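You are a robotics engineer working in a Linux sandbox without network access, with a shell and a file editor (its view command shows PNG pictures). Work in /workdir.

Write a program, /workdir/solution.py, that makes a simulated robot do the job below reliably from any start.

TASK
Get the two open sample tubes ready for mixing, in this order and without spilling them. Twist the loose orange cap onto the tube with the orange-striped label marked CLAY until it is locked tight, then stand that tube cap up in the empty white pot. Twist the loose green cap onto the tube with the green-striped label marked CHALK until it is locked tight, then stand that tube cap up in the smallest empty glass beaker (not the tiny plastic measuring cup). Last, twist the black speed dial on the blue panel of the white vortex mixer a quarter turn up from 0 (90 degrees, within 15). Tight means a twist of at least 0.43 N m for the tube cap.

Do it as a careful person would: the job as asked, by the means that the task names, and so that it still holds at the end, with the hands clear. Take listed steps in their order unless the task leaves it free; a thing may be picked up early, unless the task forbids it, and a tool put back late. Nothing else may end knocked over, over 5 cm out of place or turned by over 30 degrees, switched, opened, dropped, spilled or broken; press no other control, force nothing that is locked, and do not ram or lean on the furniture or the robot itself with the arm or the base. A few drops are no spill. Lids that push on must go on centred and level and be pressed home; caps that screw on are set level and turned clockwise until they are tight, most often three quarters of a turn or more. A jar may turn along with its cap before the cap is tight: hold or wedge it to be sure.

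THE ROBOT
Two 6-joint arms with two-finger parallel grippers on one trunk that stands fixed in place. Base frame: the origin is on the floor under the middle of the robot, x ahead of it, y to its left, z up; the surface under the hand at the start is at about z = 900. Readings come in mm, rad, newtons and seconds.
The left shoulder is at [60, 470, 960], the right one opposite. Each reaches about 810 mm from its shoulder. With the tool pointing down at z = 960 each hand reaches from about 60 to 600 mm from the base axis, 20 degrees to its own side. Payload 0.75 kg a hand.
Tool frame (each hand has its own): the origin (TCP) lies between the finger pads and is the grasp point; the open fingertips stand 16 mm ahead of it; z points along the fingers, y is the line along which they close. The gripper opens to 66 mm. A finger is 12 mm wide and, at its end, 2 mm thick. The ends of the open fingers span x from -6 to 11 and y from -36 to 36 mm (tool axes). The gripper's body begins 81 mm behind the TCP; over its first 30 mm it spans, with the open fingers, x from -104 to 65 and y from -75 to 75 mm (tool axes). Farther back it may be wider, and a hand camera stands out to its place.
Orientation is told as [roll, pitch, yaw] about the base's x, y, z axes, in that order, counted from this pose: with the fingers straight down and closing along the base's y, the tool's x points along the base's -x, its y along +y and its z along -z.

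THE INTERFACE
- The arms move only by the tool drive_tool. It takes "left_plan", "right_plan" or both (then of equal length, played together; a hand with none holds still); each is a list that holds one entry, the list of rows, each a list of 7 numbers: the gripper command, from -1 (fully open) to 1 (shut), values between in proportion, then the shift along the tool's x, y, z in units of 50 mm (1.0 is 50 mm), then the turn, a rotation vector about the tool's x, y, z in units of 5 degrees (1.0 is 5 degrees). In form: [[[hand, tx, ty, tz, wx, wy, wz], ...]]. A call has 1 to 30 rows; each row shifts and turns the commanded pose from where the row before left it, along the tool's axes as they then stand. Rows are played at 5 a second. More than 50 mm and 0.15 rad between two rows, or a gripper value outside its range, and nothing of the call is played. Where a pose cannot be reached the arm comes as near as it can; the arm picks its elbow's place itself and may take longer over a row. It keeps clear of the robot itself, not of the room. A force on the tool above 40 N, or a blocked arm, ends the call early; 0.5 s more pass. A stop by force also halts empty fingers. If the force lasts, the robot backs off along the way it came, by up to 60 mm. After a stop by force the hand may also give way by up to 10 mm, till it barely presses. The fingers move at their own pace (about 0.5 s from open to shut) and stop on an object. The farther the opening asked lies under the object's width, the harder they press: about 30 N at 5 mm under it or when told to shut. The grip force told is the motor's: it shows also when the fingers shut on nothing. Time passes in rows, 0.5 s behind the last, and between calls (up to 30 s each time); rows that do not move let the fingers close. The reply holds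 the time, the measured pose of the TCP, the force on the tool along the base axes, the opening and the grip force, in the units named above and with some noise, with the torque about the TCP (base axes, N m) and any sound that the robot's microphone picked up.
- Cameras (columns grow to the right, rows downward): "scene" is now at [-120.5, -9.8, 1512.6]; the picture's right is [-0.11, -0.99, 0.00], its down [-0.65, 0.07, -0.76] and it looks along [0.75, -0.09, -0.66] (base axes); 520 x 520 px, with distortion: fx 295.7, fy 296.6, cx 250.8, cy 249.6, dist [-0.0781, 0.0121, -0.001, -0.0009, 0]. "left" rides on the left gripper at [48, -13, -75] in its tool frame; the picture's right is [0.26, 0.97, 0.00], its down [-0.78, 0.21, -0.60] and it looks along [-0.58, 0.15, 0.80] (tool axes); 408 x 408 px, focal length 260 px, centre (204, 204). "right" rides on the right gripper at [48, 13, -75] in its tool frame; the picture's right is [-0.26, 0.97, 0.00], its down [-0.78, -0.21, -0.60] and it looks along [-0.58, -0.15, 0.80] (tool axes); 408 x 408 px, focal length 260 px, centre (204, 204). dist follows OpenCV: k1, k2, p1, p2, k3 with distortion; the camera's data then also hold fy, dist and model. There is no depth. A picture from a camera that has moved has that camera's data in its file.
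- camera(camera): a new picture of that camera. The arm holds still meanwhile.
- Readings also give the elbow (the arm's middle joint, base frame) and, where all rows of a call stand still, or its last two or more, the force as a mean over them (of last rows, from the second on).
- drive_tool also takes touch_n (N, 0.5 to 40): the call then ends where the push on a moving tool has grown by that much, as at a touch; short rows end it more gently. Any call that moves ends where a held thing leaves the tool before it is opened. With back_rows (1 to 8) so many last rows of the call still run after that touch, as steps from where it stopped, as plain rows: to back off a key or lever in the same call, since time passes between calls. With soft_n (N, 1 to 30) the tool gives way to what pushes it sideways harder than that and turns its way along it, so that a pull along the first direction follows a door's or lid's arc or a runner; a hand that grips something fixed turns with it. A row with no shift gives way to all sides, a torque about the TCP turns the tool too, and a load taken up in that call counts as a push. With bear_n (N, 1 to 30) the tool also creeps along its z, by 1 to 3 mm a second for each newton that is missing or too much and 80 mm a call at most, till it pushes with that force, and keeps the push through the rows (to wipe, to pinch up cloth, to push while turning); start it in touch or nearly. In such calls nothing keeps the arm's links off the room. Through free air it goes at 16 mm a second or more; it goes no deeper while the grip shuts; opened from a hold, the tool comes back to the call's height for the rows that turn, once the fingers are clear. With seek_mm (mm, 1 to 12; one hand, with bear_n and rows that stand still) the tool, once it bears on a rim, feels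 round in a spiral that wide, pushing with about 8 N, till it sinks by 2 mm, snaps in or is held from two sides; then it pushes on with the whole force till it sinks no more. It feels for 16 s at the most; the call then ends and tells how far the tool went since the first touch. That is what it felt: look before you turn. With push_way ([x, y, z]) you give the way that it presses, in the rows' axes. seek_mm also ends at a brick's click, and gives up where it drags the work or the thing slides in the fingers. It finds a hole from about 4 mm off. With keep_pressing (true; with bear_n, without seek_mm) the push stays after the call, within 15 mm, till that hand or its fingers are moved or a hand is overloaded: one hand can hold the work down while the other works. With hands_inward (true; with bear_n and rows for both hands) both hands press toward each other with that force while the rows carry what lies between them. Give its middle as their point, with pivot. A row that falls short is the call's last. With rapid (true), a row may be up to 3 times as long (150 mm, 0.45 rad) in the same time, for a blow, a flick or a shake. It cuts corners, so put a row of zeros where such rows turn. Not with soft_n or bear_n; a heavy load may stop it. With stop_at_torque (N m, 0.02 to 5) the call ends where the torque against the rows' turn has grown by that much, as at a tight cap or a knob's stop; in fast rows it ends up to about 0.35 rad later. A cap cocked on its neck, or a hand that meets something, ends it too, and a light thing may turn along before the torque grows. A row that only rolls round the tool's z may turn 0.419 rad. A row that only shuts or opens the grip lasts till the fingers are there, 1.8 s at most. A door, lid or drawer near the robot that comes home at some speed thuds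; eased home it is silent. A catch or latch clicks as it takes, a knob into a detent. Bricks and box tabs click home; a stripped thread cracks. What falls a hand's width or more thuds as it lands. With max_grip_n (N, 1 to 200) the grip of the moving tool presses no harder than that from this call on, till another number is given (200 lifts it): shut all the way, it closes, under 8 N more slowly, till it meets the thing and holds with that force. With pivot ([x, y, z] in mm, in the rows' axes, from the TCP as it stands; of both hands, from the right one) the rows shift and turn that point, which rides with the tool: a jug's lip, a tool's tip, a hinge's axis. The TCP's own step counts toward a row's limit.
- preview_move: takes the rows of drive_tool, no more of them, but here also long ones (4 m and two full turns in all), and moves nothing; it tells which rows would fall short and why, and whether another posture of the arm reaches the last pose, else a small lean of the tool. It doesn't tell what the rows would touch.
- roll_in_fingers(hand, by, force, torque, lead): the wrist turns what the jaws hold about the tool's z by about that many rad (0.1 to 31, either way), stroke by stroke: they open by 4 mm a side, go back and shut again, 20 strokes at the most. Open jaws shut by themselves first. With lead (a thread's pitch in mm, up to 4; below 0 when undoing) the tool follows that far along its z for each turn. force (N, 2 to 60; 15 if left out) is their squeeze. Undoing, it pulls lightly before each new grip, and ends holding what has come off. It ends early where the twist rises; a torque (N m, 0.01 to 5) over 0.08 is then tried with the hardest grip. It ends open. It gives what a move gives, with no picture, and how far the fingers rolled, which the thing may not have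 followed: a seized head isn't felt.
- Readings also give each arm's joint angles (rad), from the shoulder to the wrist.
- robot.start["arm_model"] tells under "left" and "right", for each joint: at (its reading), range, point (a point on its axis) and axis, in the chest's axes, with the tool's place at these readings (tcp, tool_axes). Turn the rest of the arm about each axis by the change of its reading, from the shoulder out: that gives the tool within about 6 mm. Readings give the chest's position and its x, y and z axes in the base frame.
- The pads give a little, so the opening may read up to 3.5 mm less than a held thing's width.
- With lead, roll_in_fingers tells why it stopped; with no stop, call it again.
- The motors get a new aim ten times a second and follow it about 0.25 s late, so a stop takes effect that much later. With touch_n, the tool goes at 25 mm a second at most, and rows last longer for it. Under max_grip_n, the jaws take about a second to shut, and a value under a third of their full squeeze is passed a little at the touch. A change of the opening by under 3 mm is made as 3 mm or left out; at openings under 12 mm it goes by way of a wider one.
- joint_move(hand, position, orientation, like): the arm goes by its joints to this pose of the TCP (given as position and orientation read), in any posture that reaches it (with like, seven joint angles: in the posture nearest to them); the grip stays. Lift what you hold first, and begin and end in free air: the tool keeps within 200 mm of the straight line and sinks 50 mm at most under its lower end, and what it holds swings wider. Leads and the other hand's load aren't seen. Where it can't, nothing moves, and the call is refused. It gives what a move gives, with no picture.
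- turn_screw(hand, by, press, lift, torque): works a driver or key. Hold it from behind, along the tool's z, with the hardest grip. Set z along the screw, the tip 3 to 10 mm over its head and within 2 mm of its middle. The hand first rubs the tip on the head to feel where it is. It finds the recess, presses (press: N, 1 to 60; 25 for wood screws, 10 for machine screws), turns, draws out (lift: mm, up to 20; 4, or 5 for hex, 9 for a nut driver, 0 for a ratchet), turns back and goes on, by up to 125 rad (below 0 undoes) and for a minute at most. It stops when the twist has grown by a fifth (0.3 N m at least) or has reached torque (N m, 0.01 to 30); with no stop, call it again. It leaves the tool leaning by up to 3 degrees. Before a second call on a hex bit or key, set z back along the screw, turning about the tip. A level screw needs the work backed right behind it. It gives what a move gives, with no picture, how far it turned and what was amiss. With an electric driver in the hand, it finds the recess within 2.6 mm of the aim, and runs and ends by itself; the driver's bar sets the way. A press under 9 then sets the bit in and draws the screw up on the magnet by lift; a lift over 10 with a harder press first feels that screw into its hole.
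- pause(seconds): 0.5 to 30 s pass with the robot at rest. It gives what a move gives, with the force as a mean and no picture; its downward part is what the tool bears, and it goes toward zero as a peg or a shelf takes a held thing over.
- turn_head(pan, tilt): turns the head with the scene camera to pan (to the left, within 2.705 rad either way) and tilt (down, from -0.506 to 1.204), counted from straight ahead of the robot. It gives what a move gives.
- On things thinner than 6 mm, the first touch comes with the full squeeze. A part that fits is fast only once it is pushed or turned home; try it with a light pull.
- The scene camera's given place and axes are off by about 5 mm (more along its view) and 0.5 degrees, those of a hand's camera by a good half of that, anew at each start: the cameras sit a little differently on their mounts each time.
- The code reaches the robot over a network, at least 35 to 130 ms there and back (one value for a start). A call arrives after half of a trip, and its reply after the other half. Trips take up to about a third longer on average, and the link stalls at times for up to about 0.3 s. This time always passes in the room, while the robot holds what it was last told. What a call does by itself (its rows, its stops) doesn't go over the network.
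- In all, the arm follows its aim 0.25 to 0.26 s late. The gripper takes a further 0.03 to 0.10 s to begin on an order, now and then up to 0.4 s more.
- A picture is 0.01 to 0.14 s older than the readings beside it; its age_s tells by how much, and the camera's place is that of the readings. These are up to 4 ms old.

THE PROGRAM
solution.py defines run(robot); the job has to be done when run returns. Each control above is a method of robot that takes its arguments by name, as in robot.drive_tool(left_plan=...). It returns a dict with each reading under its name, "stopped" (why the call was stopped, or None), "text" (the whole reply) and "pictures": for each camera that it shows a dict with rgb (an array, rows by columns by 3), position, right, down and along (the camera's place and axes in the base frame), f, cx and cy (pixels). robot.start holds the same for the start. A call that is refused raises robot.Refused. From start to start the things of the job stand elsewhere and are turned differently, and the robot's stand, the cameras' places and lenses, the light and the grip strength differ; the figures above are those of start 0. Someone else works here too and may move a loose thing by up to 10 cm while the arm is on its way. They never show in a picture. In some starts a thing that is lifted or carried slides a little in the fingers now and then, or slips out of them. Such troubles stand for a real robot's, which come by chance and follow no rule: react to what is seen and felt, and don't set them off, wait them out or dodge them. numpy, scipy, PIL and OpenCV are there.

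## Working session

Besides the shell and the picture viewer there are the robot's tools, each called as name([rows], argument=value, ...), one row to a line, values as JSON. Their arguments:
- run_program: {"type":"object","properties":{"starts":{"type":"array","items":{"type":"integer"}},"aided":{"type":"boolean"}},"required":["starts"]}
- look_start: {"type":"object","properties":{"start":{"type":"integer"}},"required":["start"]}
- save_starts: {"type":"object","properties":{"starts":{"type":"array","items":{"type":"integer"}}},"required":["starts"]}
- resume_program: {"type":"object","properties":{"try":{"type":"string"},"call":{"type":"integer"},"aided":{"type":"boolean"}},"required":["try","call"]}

Start 0 reads:
clock: 0.0
left_position: [271.3, 102.9, 1176.7]
left_orientation: [0.009, 0.005, -0.002]
left_ft_force: [1.8, -0.6, 2.1]
left_ft_torque: [0.08, 0.02, 0.02]
left_finger_gap: 65.9
left_finger_force: 0.0
left_joint angles: [1.049, 0.415, 0.0, 0.569, 0.0, 2.168, 1.045]
left_elbow: [148.2, 317.9, 1209.8]
right_position: [257.0, -654.4, 1170.1]
right_orientation: [0.02, 0.023, 0.0]
right_ft_force: [0.2, 0.1, 0.5]
right_ft_torque: [0.01, -0.02, 0.02]
right_finger_gap: 65.9
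right_finger_force: 0.1
right_joint angles: [-0.752, -0.213, 0.0, 1.431, -0.002, 1.955, -0.752]
right_elbow: [56.0, -466.1, 1265.9]
chest position: [-0.0, -0.0, 959.8]
chest axes: [[1.0, 0.0, 0.0], [0.0, 1.0, 0.0], [0.0, 0.0, 1.0]]
head pan, tilt: [-0.113, 0.714]
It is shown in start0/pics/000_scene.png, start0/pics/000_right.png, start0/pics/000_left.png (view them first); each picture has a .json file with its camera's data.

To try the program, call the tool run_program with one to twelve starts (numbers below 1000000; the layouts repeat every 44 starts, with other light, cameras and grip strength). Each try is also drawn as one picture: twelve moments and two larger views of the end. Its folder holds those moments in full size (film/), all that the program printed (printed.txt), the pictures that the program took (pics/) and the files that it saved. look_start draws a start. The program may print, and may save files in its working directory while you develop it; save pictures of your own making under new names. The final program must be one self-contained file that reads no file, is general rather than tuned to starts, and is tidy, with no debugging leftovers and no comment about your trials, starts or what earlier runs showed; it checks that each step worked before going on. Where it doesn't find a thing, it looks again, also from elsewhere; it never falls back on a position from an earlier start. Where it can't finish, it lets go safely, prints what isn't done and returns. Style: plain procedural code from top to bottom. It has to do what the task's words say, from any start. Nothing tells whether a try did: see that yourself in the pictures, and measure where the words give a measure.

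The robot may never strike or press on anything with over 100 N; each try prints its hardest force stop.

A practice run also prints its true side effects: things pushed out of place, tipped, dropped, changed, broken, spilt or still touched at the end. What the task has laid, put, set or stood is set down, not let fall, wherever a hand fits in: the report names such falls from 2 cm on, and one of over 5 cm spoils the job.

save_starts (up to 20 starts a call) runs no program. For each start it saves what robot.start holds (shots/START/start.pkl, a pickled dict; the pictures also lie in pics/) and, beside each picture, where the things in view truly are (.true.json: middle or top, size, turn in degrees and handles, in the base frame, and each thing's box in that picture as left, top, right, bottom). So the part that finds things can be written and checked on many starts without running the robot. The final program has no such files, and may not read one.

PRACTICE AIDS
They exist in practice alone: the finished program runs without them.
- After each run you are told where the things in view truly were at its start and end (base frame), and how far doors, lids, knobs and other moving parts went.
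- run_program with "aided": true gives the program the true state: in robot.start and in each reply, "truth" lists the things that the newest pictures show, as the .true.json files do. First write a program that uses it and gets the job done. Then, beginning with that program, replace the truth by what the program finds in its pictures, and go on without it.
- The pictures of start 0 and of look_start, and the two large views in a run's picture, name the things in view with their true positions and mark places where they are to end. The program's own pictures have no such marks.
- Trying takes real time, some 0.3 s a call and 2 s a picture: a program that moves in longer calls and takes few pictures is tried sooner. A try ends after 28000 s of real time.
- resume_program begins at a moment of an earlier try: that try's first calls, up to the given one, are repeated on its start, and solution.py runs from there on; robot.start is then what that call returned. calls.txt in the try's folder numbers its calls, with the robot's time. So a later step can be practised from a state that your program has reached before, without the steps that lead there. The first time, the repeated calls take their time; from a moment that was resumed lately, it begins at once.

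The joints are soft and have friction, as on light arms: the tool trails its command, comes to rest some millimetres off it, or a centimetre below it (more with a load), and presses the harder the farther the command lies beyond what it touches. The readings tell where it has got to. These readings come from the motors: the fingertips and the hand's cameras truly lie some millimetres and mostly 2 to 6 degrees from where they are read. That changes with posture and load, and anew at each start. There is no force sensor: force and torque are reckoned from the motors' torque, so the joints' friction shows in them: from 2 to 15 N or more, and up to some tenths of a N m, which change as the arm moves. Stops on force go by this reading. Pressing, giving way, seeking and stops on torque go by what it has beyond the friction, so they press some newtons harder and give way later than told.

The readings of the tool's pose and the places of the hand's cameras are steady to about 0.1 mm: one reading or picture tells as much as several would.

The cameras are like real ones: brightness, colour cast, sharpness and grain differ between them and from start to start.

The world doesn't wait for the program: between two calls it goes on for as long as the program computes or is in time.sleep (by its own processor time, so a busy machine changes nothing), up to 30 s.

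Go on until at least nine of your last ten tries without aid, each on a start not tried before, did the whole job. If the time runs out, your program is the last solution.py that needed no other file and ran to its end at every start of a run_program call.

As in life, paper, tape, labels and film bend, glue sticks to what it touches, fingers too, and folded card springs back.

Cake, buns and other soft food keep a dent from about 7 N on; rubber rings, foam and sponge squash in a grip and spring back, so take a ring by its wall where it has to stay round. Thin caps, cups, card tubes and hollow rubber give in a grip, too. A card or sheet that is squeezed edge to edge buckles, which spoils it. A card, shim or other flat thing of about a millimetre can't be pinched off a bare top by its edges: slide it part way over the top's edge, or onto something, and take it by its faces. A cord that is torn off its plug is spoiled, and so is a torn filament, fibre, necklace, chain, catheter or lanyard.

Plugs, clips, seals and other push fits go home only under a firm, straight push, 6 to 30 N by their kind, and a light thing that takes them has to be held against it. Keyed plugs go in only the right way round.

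```bash
cd /workdir; ls -laR . | head -50; cat start0/pics/*.json; nproc; free -g; python3 -c "import cv2, scipy, numpy; print(cv2.__version__, scipy.__version__, numpy.__version__)"; pip list 2>/dev/null
```

```text
.:
total 16
drwxr-xr-x  4 agent agent 4096 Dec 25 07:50 .
drwxr-xr-x 22 root  root  4096 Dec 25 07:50 ..
drwxr-xr-x  2 agent agent 4096 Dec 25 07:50 pics
drwxr-xr-x  3 agent agent 4096 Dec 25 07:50 start0

./pics:
total 8
drwxr-xr-x 2 agent agent 4096 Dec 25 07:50 .
drwxr-xr-x 4 agent agent 4096 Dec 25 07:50 ..

./start0:
total 12
drwxr-xr-x 3 agent agent 4096 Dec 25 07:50 .
drwxr-xr-x 4 agent agent 4096 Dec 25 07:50 ..
drwxr-xr-x 2 agent agent 4096 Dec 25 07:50 pics

./start0/pics:
total 904
drwxr-xr-x 2 agent agent   4096 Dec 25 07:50 .
drwxr-xr-x 3 agent agent   4096 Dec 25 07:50 ..
-rw-r--r-- 1 agent agent    193 Jan  1  1970 000_left.json
-rw-r--r-- 1 agent agent 228645 Jan  1  1970 000_left.png
-rw-r--r-- 1 agent agent    197 Jan  1  1970 000_right.json
-rw-r--r-- 1 agent agent 230333 Jan  1  1970 000_right.png
-rw-r--r-- 1 agent agent    275 Jan  1  1970 000_scene.json
-rw-r--r-- 1 agent agent 441283 Jan  1  1970 000_scene.png
{"position": [223.1, 89.6, 1252.4], "right": [-0.2545, 0.967, 0.0087], "down": [0.7786, 0.1995, 0.595], "along": [0.5736, 0.1581, -0.8037], "f": 260.2, "cx": 204.0, "cy": 204.0, "age_s": 0.057}{"position": [209.8, -642.7, 1245.9], "right": [0.2573, 0.9663, 0.0132], "down": [0.7885, -0.2178, 0.5752], "along": [0.5586, -0.1376, -0.818], "f": 260.2, "cx": 204.0, "cy": 204.0, "age_s": 0.051}{"position": [-120.5, -9.8, 1512.6], "right": [-0.113, -0.9936, 0.0], "down": [-0.6511, 0.0741, -0.7554], "along": [0.7505, -0.0854, -0.6553], "f": 295.7, "cx": 250.8, "cy": 249.6, "fy": 296.6, "dist": [-0.0781, 0.0121, -0.001, -0.0009, 0], "model":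 "radial", "age_s": 0.028}2
               total        used        free      shared  buff/cache   available
Mem:               3           0           3           0           0           3
Swap:              0           0           0
4.12.0 1.16.1 2.3.5
```

View /workdir/start0/pics/000_scene.png

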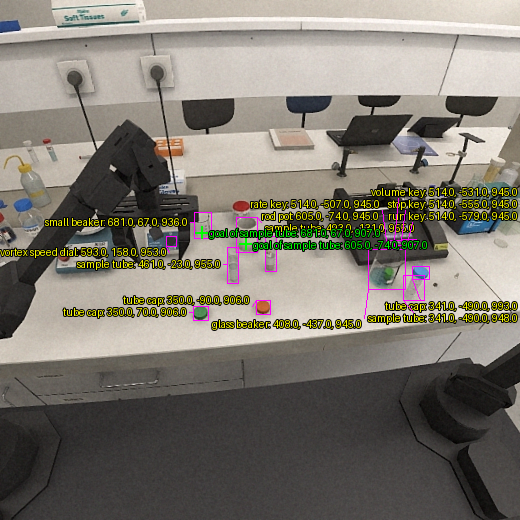

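View /workdir/start0/pics/000_right.png

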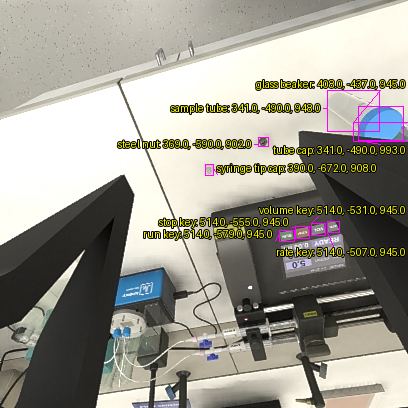

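View /workdir/start0/pics/000_left.png

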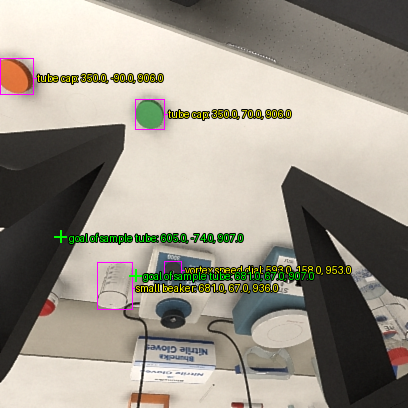

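save_starts(starts=[0,1,2,3,4,5,6,7,8,9,10,11,12,13,14,15,16,17,18,19])

```text
shots/0: start.pkl, pics/000_scene.true.json, pics/000_right.true.json, pics/000_left.true.json
shots/1: start.pkl, pics/000_scene.true.json, pics/000_right.true.json, pics/000_left.true.json
shots/2: start.pkl, pics/000_scene.true.json, pics/000_right.true.json, pics/000_left.true.json
shots/3: start.pkl, pics/000_scene.true.json, pics/000_right.true.json, pics/000_left.true.json
shots/4: start.pkl, pics/000_scene.true.json, pics/000_right.true.json, pics/000_left.true.json
shots/5: start.pkl, pics/000_scene.true.json, pics/000_right.true.json, pics/000_left.true.json
shots/6: start.pkl, pics/000_scene.true.json, pics/000_right.true.json, pics/000_left.true.json
shots/7: start.pkl, pics/000_scene.true.json, pics/000_right.true.json, pics/000_left.true.json
shots/8: start.pkl, pics/000_scene.true.json, pics/000_right.true.json, pics/000_left.true.json
shots/9: start.pkl, pics/000_scene.true.json, pics/000_right.true.json, pics/000_left.true.json
shots/10: start.pkl, pics/000_scene.true.json, pics/000_right.true.json, pics/000_left.true.json
shots/11: start.pkl, pics/000_scene.true.json, pics/000_right.true.json, pics/000_left.true.json
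shots/12: start.pkl, pics/000_scene.true.json, pics/000_right.true.json, pics/000_left.true.json
shots/13: start.pkl, pics/000_scene.true.json, pics/000_right.true.json, pics/000_left.true.json
shots/14: start.pkl, pics/000_scene.true.json, pics/000_right.true.json, pics/000_left.true.json
shots/15: start.pkl, pics/000_scene.true.json, pics/000_right.true.json, pics/000_left.true.json
shots/16: start.pkl, pics/000_scene.true.json, pics/000_right.true.json, pics/000_left.true.json
shots/17: start.pkl, pics/000_scene.true.json, pics/000_right.true.json, pics/000_left.true.json
shots/18: start.pkl, pics/000_scene.true.json, pics/000_right.true.json, pics/000_left.true.json
shots/19: start.pkl, pics/000_scene.true.json, pics/000_right.true.json, pics/000_left.true.json
```

look_start(start=1)

```text
clock: 0.0
left_position: [299.6, 189.9, 1177.4]
left_orientation: [0.007, 0.005, -0.002]
left_ft_force: [-0.5, 0.3, -0.3]
left_ft_torque: [0.02, 0.05, 0.03]
left_finger_gap: 65.9
left_finger_force: 0.1
left_joint angles: [0.864, 0.133, 0.0, 0.998, 0.0, 2.021, 0.86]
left_elbow: [123.9, 395.2, 1248.9]
right_position: [300.5, -470.0, 1158.0]
right_orientation: [0.0, 0.009, -0.004]
right_ft_force: [0.5, 0.7, -0.8]
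right_ft_torque: [0.05, -0.08, 0.02]
right_finger_gap: 65.9
right_finger_force: 0.1
right_joint angles: [0.0, -0.335, 0.0, 1.585, 0.0, 1.901, 0.002]
right_elbow: [18.1, -470.1, 1263.0]
chest position: [-0.1, 0.2, 960.0]
chest axes: [[1.0, 0.0, 0.0], [0.0, 1.0, 0.0], [0.0, 0.0, 1.0]]
head pan, tilt: [-0.033, 0.763]
pictures: runs/002_start1/pics/000_scene.png, runs/002_start1/pics/000_right.png, runs/002_start1/pics/000_left.png
```

save_starts(starts=[20,21,22,23,24,25,26,27,28,29,30,31,32,33,34,35,36,37,38,39])

```text
shots/20: start.pkl, pics/000_scene.true.json, pics/000_right.true.json, pics/000_left.true.json
shots/21: start.pkl, pics/000_scene.true.json, pics/000_right.true.json, pics/000_left.true.json
shots/22: start.pkl, pics/000_scene.true.json, pics/000_right.true.json, pics/000_left.true.json
shots/23: start.pkl, pics/000_scene.true.json, pics/000_right.true.json, pics/000_left.true.json
shots/24: start.pkl, pics/000_scene.true.json, pics/000_right.true.json, pics/000_left.true.json
shots/25: start.pkl, pics/000_scene.true.json, pics/000_right.true.json, pics/000_left.true.json
shots/26: start.pkl, pics/000_scene.true.json, pics/000_right.true.json, pics/000_left.true.json
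shots/27: start.pkl, pics/000_scene.true.json, pics/000_right.true.json, pics/000_left.true.json
shots/28: start.pkl, pics/000_scene.true.json, pics/000_right.true.json, pics/000_left.true.json
shots/29: start.pkl, pics/000_scene.true.json, pics/000_right.true.json, pics/000_left.true.json
shots/30: start.pkl, pics/000_scene.true.json, pics/000_right.true.json, pics/000_left.true.json
shots/31: start.pkl, pics/000_scene.true.json, pics/000_right.true.json, pics/000_left.true.json
shots/32: start.pkl, pics/000_scene.true.json, pics/000_right.true.json, pics/000_left.true.json
shots/33: start.pkl, pics/000_scene.true.json, pics/000_right.true.json, pics/000_left.true.json
shots/34: start.pkl, pics/000_scene.true.json, pics/000_right.true.json, pics/000_left.true.json
shots/35: start.pkl, pics/000_scene.true.json, pics/000_right.true.json, pics/000_left.true.json
shots/36: start.pkl, pics/000_scene.true.json, pics/000_right.true.json, pics/000_left.true.json
shots/37: start.pkl, pics/000_scene.true.json, pics/000_right.true.json, pics/000_left.true.json
shots/38: start.pkl, pics/000_scene.true.json, pics/000_right.true.json, pics/000_left.true.json
shots/39: start.pkl, pics/000_scene.true.json, pics/000_right.true.json, pics/000_left.true.json
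```

```bash
cd /workdir; ls -R shots/0 runs; cat shots/0/pics/000_scene.true.json; echo; python3 -c "
import pickle
d=pickle.load(open('shots/0/start.pkl','rb'))
for k,v in d.items():
    if k=='pictures':
        for c,p in v.items(): print(c,{a:(b if a!='rgb' else b.shape) for a,b in p.items()})
    else: print(k,repr(v))
"
```

```text
runs:
002_start1

runs/002_start1:
pics

runs/002_start1/pics:
000_left.json
000_left.png
000_right.json
000_right.png
000_scene.json
000_scene.png

shots/0:
pics
start.pkl

shots/0/pics:
000_left.json
000_left.png
000_left.true.json
000_right.json
000_right.png
000_right.true.json
000_scene.json
000_scene.png
000_scene.true.json
{"time_s": 0.0, "things": [{"name": "sample tube", "centre": [493.0, -131.0, 955.0], "size": [30.0, 28.0, 110.0], "yaw": -156.0, "tilt": 0, "foot_top_z": [900.0, 1010.0], "box": [265, 236, 276, 271]}, {"name": "rod pot", "centre": [605.0, -74.0, 945.0], "size": [64.0, 61.0, 90.0], "yaw": -44.0, "tilt": 0, "foot_top_z": [900.0, 990.0], "box": [236, 217, 257, 252]}, {"name": "sample tube", "centre": [461.0, -23.0, 955.0], "size": [30.0, 28.0, 110.0], "yaw": 69.0, "tilt": 0, "foot_top_z": [900.0, 1010.0], "box": [227, 247, 238, 283]}, {"name": "small beaker", "centre": [681.0, 67.0, 936.0], "size": [55.0, 54.0, 71.0], "yaw": -46.0, "tilt": 0, "foot_top_z": [900.0, 971.0], "box": [194, 212, 211, 238]}, {"name": "vortex speed dial", "centre": [593.0, 158.0, 953.0], "handles": [[592.0, 158.0, 953.0]], "moves": "turns", "axis": [0.81, 0.0, -0.59], "pivot": [600.0, 158.0, 948.0], "now": 0.0, "shut_open": [0.0, 180.0], "box": [166, 236, 176, 246]}, {"name": "tube cap", "centre": [341.0, -490.0, 993.0], "size": [36.0, 36.0, 12.0], "yaw": -110.0, "tilt": 0, "foot_top_z": [987.0, 999.0], "box": [412, 266, 429, 279]}, {"name":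 "tube cap", "centre": [350.0, 70.0, 906.0], "size": [36.0, 36.0, 12.0], "yaw": -90.0, "tilt": 0, "foot_top_z": [900.0, 912.0], "box": [193, 306, 208, 320]}, {"name": "sample tube", "centre": [341.0, -490.0, 948.0], "size": [30.0, 28.0, 96.0], "yaw": -110.0, "tilt": 0, "foot_top_z": [900.0, 996.0], "box": [403, 275, 424, 300]}, {"name": "syringe tip cap", "centre": [390.0, -672.0, 908.0], "size": [12.0, 12.0, 16.0], "yaw": -90.0, "tilt": 0, "foot_top_z": [900.0, 916.0]}, {"name": "steel nut", "centre": [369.0, -590.0, 902.0], "size": [12.0, 11.0, 5.0], "yaw": -75.0, "tilt": 0, "foot_top_z": [900.0, 905.0]}, {"name": "tube cap", "centre": [350.0, -90.0, 906.0], "size": [36.0, 36.0, 12.0], "yaw": -90.0, "tilt": 0, "foot_top_z": [900.0, 912.0], "box": [256, 300, 270, 314]}, {"name": "run key", "centre": [514.0, -579.0, 945.0], "handles": [[513.0, -579.0, 947.0]], "moves": "slides", "axis": [0.31, 0.0, -0.95], "now": -0.0, "shut_open": [0.0, 2.0], "box": [408, 239, 416, 244]}, {"name": "glass beaker", "centre": [408.0, -437.0, 945.0], "size": [74.0, 72.0, 89.0], "yaw": -115.0, "tilt": 0, "foot_top_z": [900.0, 989.0], "box": [368, 249, 405, 289]}, {"name": "stop key", "centre": [514.0, -555.0, 945.0], "handles": [[513.0, -555.0, 947.0]], "moves": "slides", "axis": [0.31, 0.0, -0.95], "now": -0.0, "shut_open": [0.0, 2.0], "box": [401, 239, 409, 245]}, {"name": "volume key", "centre": [514.0, -531.0, 945.0], "handles": [[513.0, -531.0, 947.0]], "moves": "slides", "axis": [0.31, 0.0, -0.95], "now": -0.0, "shut_open": [0.0, 2.0], "box": [394, 240, 402, 245]}, {"name": "rate key", "centre": [514.0, -507.0, 945.0], "handles": [[513.0, -507.0, 947.0]], "moves": "slides", "axis": [0.31, 0.0, -0.95], "now": -0.0, "shut_open": [0.0, 2.0], "box": [386, 240, 394, 246]}]}
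stopped None
text 'clock: 0.0\nleft_position: [271.3, 102.9, 1176.7]\nleft_orientation: [0.009, 0.005, -0.002]\nleft_ft_force: [1.8, -0.6, 2.1]\nleft_ft_torque: [0.08, 0.02, 0.02]\nleft_finger_gap: 65.9\nleft_finger_force: 0.0\nleft_joint angles: [1.049, 0.415, 0.0, 0.569, 0.0, 2.168, 1.045]\nleft_elbow: [148.2, 317.9, 1209.8]\nright_position: [257.0, -654.4, 1170.1]\nright_orientation: [0.02, 0.023, 0.0]\nright_ft_force: [0.2, 0.1, 0.5]\nright_ft_torque: [0.01, -0.02, 0.02]\nright_finger_gap: 65.9\nright_finger_force: 0.1\nright_joint angles: [-0.752, -0.213, 0.0, 1.431, -0.002, 1.955, -0.752]\nright_elbow: [56.0, -466.1, 1265.9]\nchest position: [-0.0, -0.0, 959.8]\nchest axes: [[1.0, 0.0, 0.0], [0.0, 1.0, 0.0], [0.0, 0.0, 1.0]]\nhead pan, tilt: [-0.113, 0.714]'
clock 0.0
left_position [271.3, 102.9, 1176.7]
left_orientation [0.009, 0.005, -0.002]
left_ft_force [1.8, -0.6, 2.1]
left_ft_torque [0.08, 0.02, 0.02]
left_finger_gap 65.9
left_finger_force 0.0
left_joint angles [1.049, 0.415, 0.0, 0.569, 0.0, 2.168, 1.045]
left_elbow [148.2, 317.9, 1209.8]
right_position [257.0, -654.4, 1170.1]
right_orientation [0.02, 0.023, 0.0]
right_ft_force [0.2, 0.1, 0.5]
right_ft_torque [0.01, -0.02, 0.02]
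right_finger_gap 65.9
right_finger_force 0.1
right_joint angles [-0.752, -0.213, 0.0, 1.431, -0.002, 1.955, -0.752]
right_elbow [56.0, -466.1, 1265.9]
chest position [-0.0, -0.0, 959.8]
chest axes [[1.0, 0.0, 0.0], [0.0, 1.0, 0.0], [0.0, 0.0, 1.0]]
head pan, tilt [-0.113, 0.714]
scene {'position': array([-120.5,   -9.8, 1512.6]), 'right': array([-0.113 , -0.9936,  0.    ]), 'down': array([-0.6511,  0.0741, -0.7554]), 'along': array([ 0.7505, -0.0854, -0.6553]), 'f': 295.7, 'cx': 250.8, 'cy': 249.6, 'fy': 296.6, 'dist': array([-0.0781,  0.0121, -0.001 , -0.0009,  0.    ]), 'model': 'radial', 'age_s': 0.028, 'rgb': (520, 520, 3)}
right {'position': array([ 209.8, -642.7, 1245.9]), 'right': array([0.2573, 0.9663, 0.0132]), 'down': array([ 0.7885, -0.2178,  0.5752]), 'along': array([ 0.5586, -0.1376, -0.818 ]), 'f': 260.2, 'cx': 204.0, 'cy': 204.0, 'age_s': 0.051, 'rgb': (408, 408, 3)}
left {'position': array([ 223.1,   89.6, 1252.4]), 'right': array([-0.2545,  0.967 ,  0.0087]), 'down': array([0.7786, 0.1995, 0.595 ]), 'along': array([ 0.5736,  0.1581, -0.8037]), 'f': 260.2, 'cx': 204.0, 'cy': 204.0, 'age_s': 0.057, 'rgb': (408, 408, 3)}
arm_model {'left': {'at': [1.04842, 0.41556, 0.0, 0.56845, 0.00035, 2.16752, 1.04632], 'range': [[-3.05433, 3.05433], [-1.81514, 1.22173], [0.0, 0.0], [0.03491, 3.10669], [-3.05433, 3.05433], [-1.8326, 2.19911], [-3.05433, 3.05433]], 'point': [[60.0, 470.0, -48.0], [60.0, 470.0, 0.0], [60.0, 470.0, 0.0], [147.6, 317.8, 250.4], [230.7, 173.5, 361.1], [272.3, 101.3, 416.5], [271.7, 102.2, 311.8]], 'axis': [[0.0, 0.0, -1.0], [0.8666, 0.499, 0.0], [0.0, 0.0, 0.0], [0.8666, 0.499, 0.0], [-0.4156, 0.7217, -0.5536], [0.8667, 0.4988, -0.0003], [0.0052, -0.0085, 1.0]], 'slides': [False, False, False, False, False, False, False], 'tcp': [271.3, 103.0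, 216.8], 'tool_axes': [[-1.0, 0.0014, 0.0045], [0.0015, 1.0, 0.0085], [-0.0044, 0.0085, -1.0]]}, 'right': {'at': [-0.75171, -0.21363, 0.0, 1.43117, -0.00157, 1.95494, -0.75189], 'range': [[-3.05433, 3.05433], [-1.81514, 1.22173], [0.0, 0.0], [0.03491, 3.10669], [-3.05433, 3.05433], [-1.8326, 2.19911], [-3.05433, 3.05433]], 'point': [[60.0, -470.0, -48.1], [60.0, -470.0, 0.0], [60.0, -470.0, 0.0], [56.0, -466.3, 305.8], [193.1, -594.4, 375.0], [261.7, -658.5, 409.6], [259.2, -656.4, 304.9]], 'axis': [[0.0, 0.0, 1.0], [0.6828, 0.7306, 0.0], [0.0, 0.0, 0.0], [0.6828, 0.7306, 0.0], [0.6855, -0.6407, 0.3459], [0.6832, 0.7302, -0.0014], [-0.0235, 0.0201, -0.9995]], 'slides': [False, False, False, False, False, False, False], 'tcp': [257.1, -654.5, 209.9], 'tool_axes': [[-0.9997, 0.0008, 0.0227], [0.0013, 0.9998, 0.02], [-0.0227, 0.0201, -0.9995]]}}
```

save_starts(starts=[40,41,42,43])

```text
shots/40: start.pkl, pics/000_scene.true.json, pics/000_right.true.json, pics/000_left.true.json
shots/41: start.pkl, pics/000_scene.true.json, pics/000_right.true.json, pics/000_left.true.json
shots/42: start.pkl, pics/000_scene.true.json, pics/000_right.true.json, pics/000_left.true.json
shots/43: start.pkl, pics/000_scene.true.json, pics/000_right.true.json, pics/000_left.true.json
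```

```bash
cd /workdir; mkdir -p tools tmp; cat > tools/summ.py <<'E'
import json,glob,pickle,sys
for s in range(44):
    try: d=pickle.load(open(f'shots/{s}/start.pkl','rb'))
    except: continue
    T={}
    for c in ['scene','left','right']:
        for t in json.load(open(f'shots/{s}/pics/000_{c}.true.json'))['things']:
            T[(t['name'],tuple(t['centre']))]=t
    print('==',s,d['left_position'],d['right_position'],d['head pan, tilt'],d['pictures']['scene']['position'])
    for k,t in sorted(T.items()):
        if 'key' in k[0] or 'nut' in k[0] or 'syringe' in k[0]: continue
        print('   ',t['name'],t['centre'],t.get('size'),t.get('yaw'),t.get('axis',''),t.get('pivot',''))
E
python3 tools/summ.py | head -230
```

```text
== 0 [271.3, 102.9, 1176.7] [257.0, -654.4, 1170.1] [-0.113, 0.714] [-120.5   -9.8 1512.6]
    glass beaker [408.0, -437.0, 945.0] [74.0, 72.0, 89.0] -115.0  
    rod pot [605.0, -74.0, 945.0] [64.0, 61.0, 90.0] -44.0  
    sample tube [341.0, -490.0, 948.0] [30.0, 28.0, 96.0] -110.0  
    sample tube [461.0, -23.0, 955.0] [30.0, 28.0, 110.0] 69.0  
    sample tube [493.0, -131.0, 955.0] [30.0, 28.0, 110.0] -156.0  
    small beaker [681.0, 67.0, 936.0] [55.0, 54.0, 71.0] -46.0  
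    tube cap [341.0, -490.0, 993.0] [36.0, 36.0, 12.0] -110.0  
    tube cap [350.0, -90.0, 906.0] [36.0, 36.0, 12.0] -90.0  
    tube cap [350.0, 70.0, 906.0] [36.0, 36.0, 12.0] -90.0  
    vortex speed dial [593.0, 158.0, 953.0] None None [0.81, 0.0, -0.59] [600.0, 158.0, 948.0]
== 1 [299.6, 189.9, 1177.4] [300.5, -470.0, 1158.0] [-0.033, 0.763] [-122.1   -2.8 1508.3]
    glass beaker [408.0, -387.0, 945.0] [74.0, 72.0, 89.0] -115.0  
    rod pot [569.0, -108.0, 945.0] [64.0, 61.0, 90.0] 144.0  
    rubber stopper [403.0, -403.0, 922.0] [27.0, 27.0, 36.0] -90.0  
    sample tube [341.0, -440.0, 948.0] [30.0, 28.0, 96.0] -110.0  
    sample tube [402.0, -116.0, 955.0] [30.0, 28.0, 110.0] -111.0  
    sample tube [430.0, 287.0, 955.0] [30.0, 28.0, 110.0] 125.0  
    small beaker [622.0, 103.0, 936.0] [55.0, 54.0, 71.0] -149.0  
    tube cap [341.0, -440.0, 993.0] [36.0, 36.0, 12.0] -110.0  
    tube cap [350.0, 120.0, 906.0] [36.0, 36.0, 12.0] -90.0  
    vortex speed dial [593.0, 208.0, 953.0] None None [0.81, 0.0, -0.59] [600.0, 208.0, 948.0]
== 2 [300.7, 469.6, 1174.0] [292.4, -200.7, 1177.2] [-0.23, 0.803] [-126.2  -18.8 1505.1]
    beaker with blue crystals [580.0, 485.0, 947.0] [73.0, 71.0, 93.0] -90.0  
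    glass beaker [408.0, -537.0, 945.0] [74.0, 72.0, 89.0] -115.0  
    heat dial [559.0, 370.0, 951.0] None None [0.47, 0.0, -0.88] [563.0, 370.0, 944.0]
    large beaker [595.0, 590.0, 956.0] [85.0, 83.0, 111.0] -90.0  
    measuring cup [542.0, -395.0, 919.0] [42.0, 40.0, 38.0] -90.0  
    rod pot [676.0, -140.0, 945.0] [64.0, 61.0, 90.0] -173.0  
    sample tube [413.0, 16.0, 955.0] [30.0, 28.0, 110.0] 56.0  
    sample tube [454.0, -370.0, 955.0] [30.0, 28.0, 110.0] 76.0  
    small beaker [518.0, -136.0, 936.0] [55.0, 54.0, 71.0] -108.0  
    stir dial [559.0, 270.0, 951.0] None None [0.47, 0.0, -0.88] [563.0, 270.0, 944.0]
    tube cap [341.0, -590.0, 993.0] [36.0, 36.0, 12.0] -110.0  
    tube cap [350.0, -190.0, 906.0] [36.0, 36.0, 12.0] -90.0  
    tube cap [350.0, -30.0, 906.0] [36.0, 36.0, 12.0] -90.0  
    vortex speed dial [593.0, 58.0, 953.0] None None [0.81, 0.0, -0.59] [600.0, 58.0, 948.0]
== 3 [300.3, 469.7, 1173.8] [297.7, -192.6, 1177.2] [-0.119, 0.737] [-121.5  -10.2 1510.7]
    beaker with blue crystals [580.0, 585.0, 947.0] [73.0, 71.0, 93.0] -90.0  
    glass beaker [408.0, -437.0, 945.0] [74.0, 72.0, 89.0] -115.0  
    heat dial [559.0, 470.0, 951.0] None None [0.47, 0.0, -0.88] [563.0, 470.0, 944.0]
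    hotplate stirrer [653.0, 420.0, 945.0] [160.0, 245.0, 90.0] -90.0  
    large beaker [595.0, 690.0, 956.0] [85.0, 83.0, 111.0] -90.0  
    measuring cup [542.0, -295.0, 919.0] [42.0, 40.0, 38.0] -90.0  
    rod pot [550.0, -182.0, 945.0] [64.0, 61.0, 90.0] 157.0  
    sample tube [341.0, -490.0, 948.0] [30.0, 28.0, 96.0] -110.0  
    sample tube [373.0, -249.0, 955.0] [30.0, 28.0, 110.0] 103.0  
    sample tube [491.0, 26.0, 955.0] [30.0, 28.0, 110.0] -132.0  
    small beaker [655.0, -79.0, 936.0] [55.0, 54.0, 71.0] 162.0  
    stir dial [559.0, 370.0, 951.0] None None [0.47, 0.0, -0.88] [563.0, 370.0, 944.0]
    tube cap [341.0, -490.0, 993.0] [36.0, 36.0, 12.0] -110.0  
    tube cap [350.0, -90.0, 906.0] [36.0, 36.0, 12.0] -90.0  
    tube cap [350.0, 70.0, 906.0] [36.0, 36.0, 12.0] -90.0  
    vortex speed dial [593.0, 158.0, 953.0] None None [0.81, 0.0, -0.59] [600.0, 158.0, 948.0]
== 4 [301.9, 186.5, 1176.7] [270.3, -105.2, 1176.0] [0.016, 0.773] [-1.2260e+02  1.3000e+00  1.5076e+03]
    glass beaker [458.0, -387.0, 945.0] [74.0, 72.0, 89.0] -115.0  
    measuring cup [592.0, -245.0, 919.0] [42.0, 40.0, 38.0] -90.0  
    rod pot [652.0, -65.0, 945.0] [64.0, 61.0, 90.0] 144.0  
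    sample tube [391.0, -440.0, 948.0] [30.0, 28.0, 96.0] -110.0  
    sample tube [453.0, -184.0, 955.0] [30.0, 28.0, 110.0] 152.0  
    sample tube [453.0, 151.0, 955.0] [30.0, 28.0, 110.0] 121.0  
    small beaker [649.0, 59.0, 936.0] [55.0, 54.0, 71.0] 10.0  
    stir dial [609.0, 420.0, 951.0] None None [0.47, 0.0, -0.88] [613.0, 420.0, 944.0]
    tube cap [391.0, -440.0, 993.0] [36.0, 36.0, 12.0] -110.0  
    tube cap [400.0, -40.0, 906.0] [36.0, 36.0, 12.0] -90.0  
    tube cap [400.0, 120.0, 906.0] [36.0, 36.0, 12.0] -90.0  
    vortex speed dial [643.0, 208.0, 953.0] None None [0.81, 0.0, -0.59] [650.0, 208.0, 948.0]
== 5 [270.3, 107.6, 1176.6] [273.1, -97.9, 1176.4] [0.131, 0.684] [-119.5   11.5 1515.2]
    glass beaker [408.0, -437.0, 945.0] [74.0, 72.0, 89.0] -115.0  
    measuring cup [542.0, -295.0, 919.0] [42.0, 40.0, 38.0] -90.0  
    rod pot [606.0, -153.0, 945.0] [64.0, 61.0, 90.0] -174.0  
    sample tube [423.0, -36.0, 955.0] [30.0, 28.0, 110.0] 33.0  
    sample tube [434.0, 65.0, 955.0] [30.0, 28.0, 110.0] 123.0  
    small beaker [599.0, 59.0, 936.0] [55.0, 54.0, 71.0] 135.0  
    tube cap [350.0, -90.0, 906.0] [36.0, 36.0, 12.0] -90.0  
    tube cap [350.0, 70.0, 906.0] [36.0, 36.0, 12.0] -90.0  
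    vortex speed dial [593.0, 158.0, 953.0] None None [0.81, 0.0, -0.59] [600.0, 158.0, 948.0]
== 6 [300.2, 470.1, 1158.2] [300.7, -469.5, 1158.0] [-0.12, 0.684] [-119.4  -10.7 1515.2]
    glass beaker [408.0, -437.0, 945.0] [74.0, 72.0, 89.0] -115.0  
    heat dial [559.0, 470.0, 951.0] None None [0.47, 0.0, -0.88] [563.0, 470.0, 944.0]
    rod pot [525.0, -118.0, 945.0] [64.0, 61.0, 90.0] -127.0  
    rubber stopper [403.0, -453.0, 922.0] [27.0, 27.0, 36.0] -90.0  
    sample tube [341.0, -490.0, 948.0] [30.0, 28.0, 96.0] -110.0  
    sample tube [379.0, -247.0, 955.0] [30.0, 28.0, 110.0] 92.0  
    sample tube [458.0, 222.0, 955.0] [30.0, 28.0, 110.0] -10.0  
    small beaker [587.0, 33.0, 936.0] [55.0, 54.0, 71.0] 169.0  
    tube cap [341.0, -490.0, 993.0] [36.0, 36.0, 12.0] -110.0  
    vortex speed dial [593.0, 158.0, 953.0] None None [0.81, 0.0, -0.59] [600.0, 158.0, 948.0]
== 7 [303.0, 184.7, 1177.6] [300.8, -469.7, 1158.3] [0.024, 0.77] [-122.5    2.  1507.8]
    glass beaker [408.0, -337.0, 945.0] [74.0, 72.0, 89.0] -115.0  
    rod pot [560.0, 2.0, 945.0] [64.0, 61.0, 90.0] 19.0  
    sample tube [341.0, -390.0, 948.0] [30.0, 28.0, 96.0] -110.0  
    sample tube [453.0, -147.0, 955.0] [30.0, 28.0, 110.0] 44.0  
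    sample tube [454.0, 275.0, 955.0] [30.0, 28.0, 110.0] -149.0  
    small beaker [650.0, 48.0, 936.0] [55.0, 54.0, 71.0] -137.0  
    tube cap [341.0, -390.0, 993.0] [36.0, 36.0, 12.0] -110.0  
    tube cap [350.0, 10.0, 906.0] [36.0, 36.0, 12.0] -90.0  
    tube cap [350.0, 170.0, 906.0] [36.0, 36.0, 12.0] -90.0  
    vortex speed dial [593.0, 258.0, 953.0] None None [0.81, 0.0, -0.59] [600.0, 258.0, 948.0]
== 8 [266.9, 113.3, 1176.7] [300.4, -470.3, 1158.2] [-0.077, 0.799] [-124.1   -6.4 1505.4]
    glass beaker [408.0, -437.0, 945.0] [74.0, 72.0, 89.0] -115.0  
    rod pot [592.0, -172.0, 945.0] [64.0, 61.0, 90.0] -104.0  
    rubber stopper [403.0, -453.0, 922.0] [27.0, 27.0, 36.0] -90.0  
    sample tube [341.0, -490.0, 948.0] [30.0, 28.0, 96.0] -110.0  
    sample tube [476.0, -193.0, 955.0] [30.0, 28.0, 110.0] -100.0  
    sample tube [509.0, 168.0, 955.0] [30.0, 28.0, 110.0] 1.0  
    small beaker [539.0, 21.0, 936.0] [55.0, 54.0, 71.0] -58.0  
    tube cap [341.0, -490.0, 993.0] [36.0, 36.0, 12.0] -110.0  
    tube cap [350.0, 70.0, 906.0] [36.0, 36.0, 12.0] -90.0  
    vortex speed dial [593.0, 158.0, 953.0] None None [0.81, 0.0, -0.59] [600.0, 158.0, 948.0]
== 9 [272.9, 99.5, 1175.8] [260.7, -126.4, 1176.7] [0.119, 0.634] [-117.4   10.7 1519.7]
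    glass beaker [408.0, -437.0, 945.0] [74.0, 72.0, 89.0] -115.0  
    measuring cup [542.0, -295.0, 919.0] [42.0, 40.0, 38.0] -90.0  
    rod pot [554.0, -111.0, 945.0] [64.0, 61.0, 90.0] -83.0  
    sample tube [341.0, -490.0, 948.0] [30.0, 28.0, 96.0] -110.0  
    sample tube [355.0, 197.0, 955.0] [30.0, 28.0, 110.0] 175.0  
    sample tube [417.0, -249.0, 955.0] [30.0, 28.0, 110.0] -158.0  
    small beaker [623.0, -10.0, 936.0] [55.0, 54.0, 71.0] 118.0  
    tube cap [341.0, -490.0, 993.0] [36.0, 36.0, 12.0] -110.0  
    tube cap [350.0, -90.0, 906.0] [36.0, 36.0, 12.0] -90.0  
    tube cap [350.0, 70.0, 906.0] [36.0, 36.0, 12.0] -90.0  
    vortex speed dial [593.0, 158.0, 953.0] None None [0.81, 0.0, -0.59] [600.0, 158.0, 948.0]
== 10 [300.5, 470.0, 1173.5] [239.8, -671.5, 1169.4] [-0.101, 0.75] [-122.    -8.7 1509.5]
    beaker with blue crystals [630.0, 535.0, 947.0] [73.0, 71.0, 93.0] -90.0  
    glass beaker [458.0, -487.0, 945.0] [74.0, 72.0, 89.0] -115.0  
    heat dial [609.0, 420.0, 951.0] None None [0.47, 0.0, -0.88] [613.0, 420.0, 944.0]
    rod pot [706.0, -129.0, 945.0] [64.0, 61.0, 90.0] 14.0  
    sample tube [391.0, -540.0, 948.0] [30.0, 28.0, 96.0] -110.0  
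    sample tube [426.0, 75.0, 955.0] [30.0, 28.0, 110.0] 180.0  
    sample tube [522.0, -289.0, 955.0] [30.0, 28.0, 110.0] 66.0  
    small beaker [611.0, -28.0, 936.0] [55.0, 54.0, 71.0] 18.0  
    stir dial [609.0, 320.0, 951.0] None None [0.47, 0.0, -0.88] [613.0, 320.0, 944.0]
    tube cap [391.0, -540.0, 993.0] [36.0, 36.0, 12.0] -110.0  
    vortex speed dial [643.0, 108.0, 953.0] None None [0.81, 0.0, -0.59] [650.0, 108.0, 948.0]
== 11 [260.8, 127.9, 1177.0] [300.3, -470.3, 1158.2] [-0.051, 0.709] [-119.8   -4.4 1513.1]
    glass beaker [408.0, -437.0, 945.0] [74.0, 72.0, 89.0] -115.0  
    rod pot [527.0, -189.0, 945.0] [64.0, 61.0, 90.0] 126.0  
    rubber stopper [403.0, -453.0, 922.0] [27.0, 27.0, 36.0] -90.0  
    sample tube [341.0, -490.0, 948.0] [30.0, 28.0, 96.0] -110.0  
    sample tube [410.0, -19.0, 955.0] [30.0, 28.0, 110.0] 1.0  
    sample tube [462.0, 118.0, 955.0] [30.0, 28.0, 110.0] 15.0  
    small beaker [662.0, -92.0, 936.0] [55.0, 54.0, 71.0] -43.0  
    tube cap [341.0, -490.0, 993.0] [36.0, 36.0, 12.0] -110.0  
    tube cap [350.0, 70.0, 906.0] [36.0, 36.0, 12.0] -90.0  
    vortex speed dial [593.0, 158.0, 953.0] None None [0.81, 0.0, -0.59] [600.0, 158.0, 948.0]
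== 12 [257.8, 133.2, 1177.1] [300.6, -469.7, 1158.6] [0.134, 0.813] [-125.3   11.  1504.2]
    glass beaker [408.0, -437.0, 945.0] [74.0, 72.0, 89.0] -115.0  
    rod pot [647.0, -137.0, 945.0] [64.0, 61.0, 90.0] -130.0  
    rubber stopper [403.0, -453.0, 922.0] [27.0, 27.0, 36.0] -90.0  
    sample tube [341.0, -490.0, 948.0] [30.0, 28.0, 96.0] -110.0  
    sample tube [359.0, 153.0, 955.0] [30.0, 28.0, 110.0] -128.0  
    sample tube [469.0, 14.0, 955.0] [30.0, 28.0, 110.0] 34.0  
    small beaker [585.0, 65.0, 936.0] [55.0, 54.0, 71.0] 116.0  
    tube cap [341.0, -490.0, 993.0] [36.0, 36.0, 12.0] -110.0  
    tube cap [350.0, 70.0, 906.0] [36.0, 36.0, 12.0] -90.0  
    vortex speed dial [593.0, 158.0, 953.0] None None [0.81, 0.0, -0.59] [600.0, 158.0, 948.0]
== 13 [258.2, 132.5, 1176.9] [300.5, -470.2, 1158.7] [0.049, 0.637] [-117.     4.5 1519.3]
    glass beaker [408.0, -387.0, 945.0] [74.0, 72.0, 89.0] -115.0  
    rod pot [654.0, -76.0, 945.0] [64.0, 61.0, 90.0] -165.0  
    rubber stopper [403.0, -403.0, 922.0] [27.0, 27.0, 36.0] -90.0  
    sample tube [341.0, -440.0, 948.0] [30.0, 28.0, 96.0] -110.0  
    sample tube [420.0, 232.0, 955.0] [30.0, 28.0, 110.0] -149.0  
    sample tube [430.0, -158.0, 955.0] [30.0, 28.0, 110.0] 168.0  
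    small beaker [533.0, 130.0, 936.0] [55.0, 54.0, 71.0] 162.0  
    tube cap [341.0, -440.0, 993.0] [36.0, 36.0, 12.0] -110.0  
    tube cap [350.0, 120.0, 906.0] [36.0, 36.0, 12.0] -90.0  
    vortex speed dial [593.0, 208.0, 953.0] None None [0.81, 0.0, -0.59] [600.0, 208.0, 948.0]
== 14 [300.8, 469.9, 1173.4] [285.7, -209.5, 1177.6] [-0.251, 0.609] [-118.8  -22.6 1522. ]
    beaker with blue crystals [580.0, 485.0, 947.0] [73.0, 71.0, 93.0] -90.0  
    glass beaker [408.0, -537.0, 945.0] [74.0, 72.0, 89.0] -115.0  
    heat dial [559.0, 370.0, 951.0] None None [0.47, 0.0, -0.88] [563.0, 370.0, 944.0]
    large beaker [595.0, 590.0, 956.0] [85.0, 83.0, 111.0] -90.0  
    measuring cup [542.0, -395.0, 919.0] [42.0, 40.0, 38.0] -90.0  
    rod pot [575.0, -201.0, 945.0] [64.0, 61.0, 90.0] 154.0  
    sample tube [341.0, -590.0, 948.0] [30.0, 28.0, 96.0] -110.0  
    sample tube [454.0, -127.0, 955.0] [30.0, 28.0, 110.0] 56.0  
    sample tube [498.0, -236.0, 955.0] [30.0, 28.0, 110.0] 138.0  
    small beaker [673.0, -68.0, 936.0] [55.0, 54.0, 71.0] 137.0  
    stir dial [559.0, 270.0, 951.0] None None [0.47, 0.0, -0.88] [563.0, 270.0, 944.0]
    tube cap [341.0, -590.0, 993.0] [36.0, 36.0, 12.0] -110.0  
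    tube cap [350.0, -190.0, 906.0] [36.0, 36.0, 12.0] -90.0  
    tube cap [350.0, -30.0, 906.0] [36.0, 36.0, 12.0] -90.0  
    vortex speed dial [593.0, 58.0, 953.0] None None [0.81, 0.0, -0.59] [600.0, 58.0, 948.0]
== 15 [261.9, 125.9, 1177.4] [267.2, -113.4, 1176.0] [0.03, 0.504] [-113.1    2.8 1531.6]
    glass beaker [408.0, -437.0, 945.0] [74.0, 72.0, 89.0] -115.0  
    measuring cup [542.0, -295.0, 919.0] [42.0, 40.0, 38.0] -90.0  
    rod pot [571.0, -28.0, 945.0] [64.0, 61.0, 90.0] 128.0  
    sample tube [473.0, -113.0, 955.0] [30.0, 28.0, 110.0] 79.0  
    sample tube [502.0, 57.0, 955.0] [30.0, 28.0, 110.0] -84.0  
    small beaker [660.0, -52.0, 936.0] [55.0, 54.0, 71.0] 106.0  
    tube cap [341.0, -490.0, 993.0] [36.0, 36.0, 12.0] -110.0  
    tube cap [350.0, -90.0, 906.0] [36.0, 36.0, 12.0] -90.0  
    tube cap [350.0, 70.0, 906.0] [36.0, 36.0, 12.0] -90.0  
    vortex speed dial [593.0, 158.0, 953.0] None None [0.81, 0.0, -0.59] [600.0, 158.0, 948.0]
== 16 [265.9, 117.0, 1177.2] [266.3, -116.1, 1176.6] [0.028, 0.75] [-121.5    2.4 1509.5]
    measuring cup [542.0, -345.0, 919.0] [42.0, 40.0, 38.0] -90.0  
    rod pot [667.0, -136.0, 945.0] [64.0, 61.0, 90.0] 117.0  
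    sample tube [373.0, 170.0, 955.0] [30.0, 28.0, 110.0] -46.0  
    sample tube [418.0, -272.0, 955.0] [30.0, 28.0, 110.0] 82.0  
    small beaker [599.0, -9.0, 936.0] [55.0, 54.0, 71.0] -115.0  
    stir dial [559.0, 320.0, 951.0] None None [0.47, 0.0, -0.88] [563.0, 320.0, 944.0]
    tube cap [350.0, -140.0, 906.0] [36.0, 36.0, 12.0] -90.0  
    tube cap [350.0, 20.0, 906.0] [36.0, 36.0, 12.0] -90.0  
    vortex cup [673.0, 130.0, 994.0] None None [0.0, 0.0, -1.0] 
    vortex speed dial [593.0, 108.0, 953.0] None None [0.81, 0.0, -0.59] [600.0, 108.0, 948.0]
== 17 [263.7, 121.5, 1176.8] [273.4, -97.4, 1175.8] [-0.065, 0.716] [-120.2   -5.6 1512.5]
    glass beaker [408.0, -437.0, 945.0] [74.0, 72.0, 89.0] -115.0  
    measuring cup [542.0, -295.0, 919.0] [42.0, 40.0, 38.0] -90.0  
    rod pot [663.0, -110.0, 945.0] [64.0, 61.0, 90.0] 89.0  
    sample tube [378.0, -227.0, 955.0] [30.0, 28.0, 110.0] 53.0  
    sample tube [495.0, 98.0, 955.0] [30.0, 28.0, 110.0] 176.0  
    small beaker [517.0, -104.0, 936.0] [55.0, 54.0, 71.0] 98.0  
    stir dial [559.0, 370.0, 951.0] None None [0.47, 0.0, -0.88] [563.0, 370.0, 944.0]
    tube cap [350.0, -90.0, 906.0] [36.0, 36.0, 12.0] -90.0  
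    tube cap [350.0, 70.0, 906.0] [36.0, 36.0, 12.0] -90.0  
    vortex speed dial [593.0, 158.0, 953.0] None None [0.81, 0.0, -0.59] [600.0, 158.0, 948.0]
== 18 [300.8, 469.9, 1173.3] [281.3, -215.8, 1177.1] [-0.161, 0.709] [-120.4  -14.1 1512.6]
    beaker with blue crystals [580.0, 485.0, 947.0] [73.0, 71.0, 93.0] -90.0  
    glass beaker [408.0, -537.0, 945.0] [74.0, 72.0, 89.0] -115.0  
    heat dial [559.0, 370.0, 951.0] None None [0.47, 0.0, -0.88] [563.0, 370.0, 944.0]
    large beaker [595.0, 590.0, 956.0] [85.0, 83.0, 111.0] -90.0  
    measuring cup [542.0, -395.0, 919.0] [42.0, 40.0, 38.0] -90.0  
    rod pot [583.0, -284.0, 945.0] [64.0, 61.0, 90.0] -163.0  
    sample tube [341.0, -590.0, 948.0] [30.0, 28.0, 96.0] -110.0  
    sample tube [411.0, 125.0, 955.0] [30.0, 28.0, 110.0] 40.0  
    sample tube [490.0, -264.0, 955.0] [30.0, 28.0, 110.0] 16.0  
    small beaker [667.0, -145.0, 936.0] [55.0, 54.0, 71.0] -144.0  
    stir dial [559.0, 270.0, 951.0] None None [0.47, 0.0, -0.88] [563.0, 270.0, 944.0]
    tube cap [341.0, -590.0, 993.0] [36.0, 36.0, 12.0] -110.0  
    tube cap [350.0, -190.0, 906.0] [36.0, 36.0, 12.0] -90.0  Traceback (most recent call last):
  File "/workdir/tools/summ.py", line 12, in <module>
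    print('   ',t['name'],t['centre'],t.get('size'),t.get('yaw'),t.get('axis',''),t.get('pivot',''))
    ~~~~~^^^^^^^^^^^^^^^^^^^^^^^^^^^^^^^^^^^^^^^^^^^^^^^^^^^^^^^^^^^^^^^^^^^^^^^^^^^^^^^^^^^^^^^^^^^
BrokenPipeError: [Errno 32] Broken pipe
```

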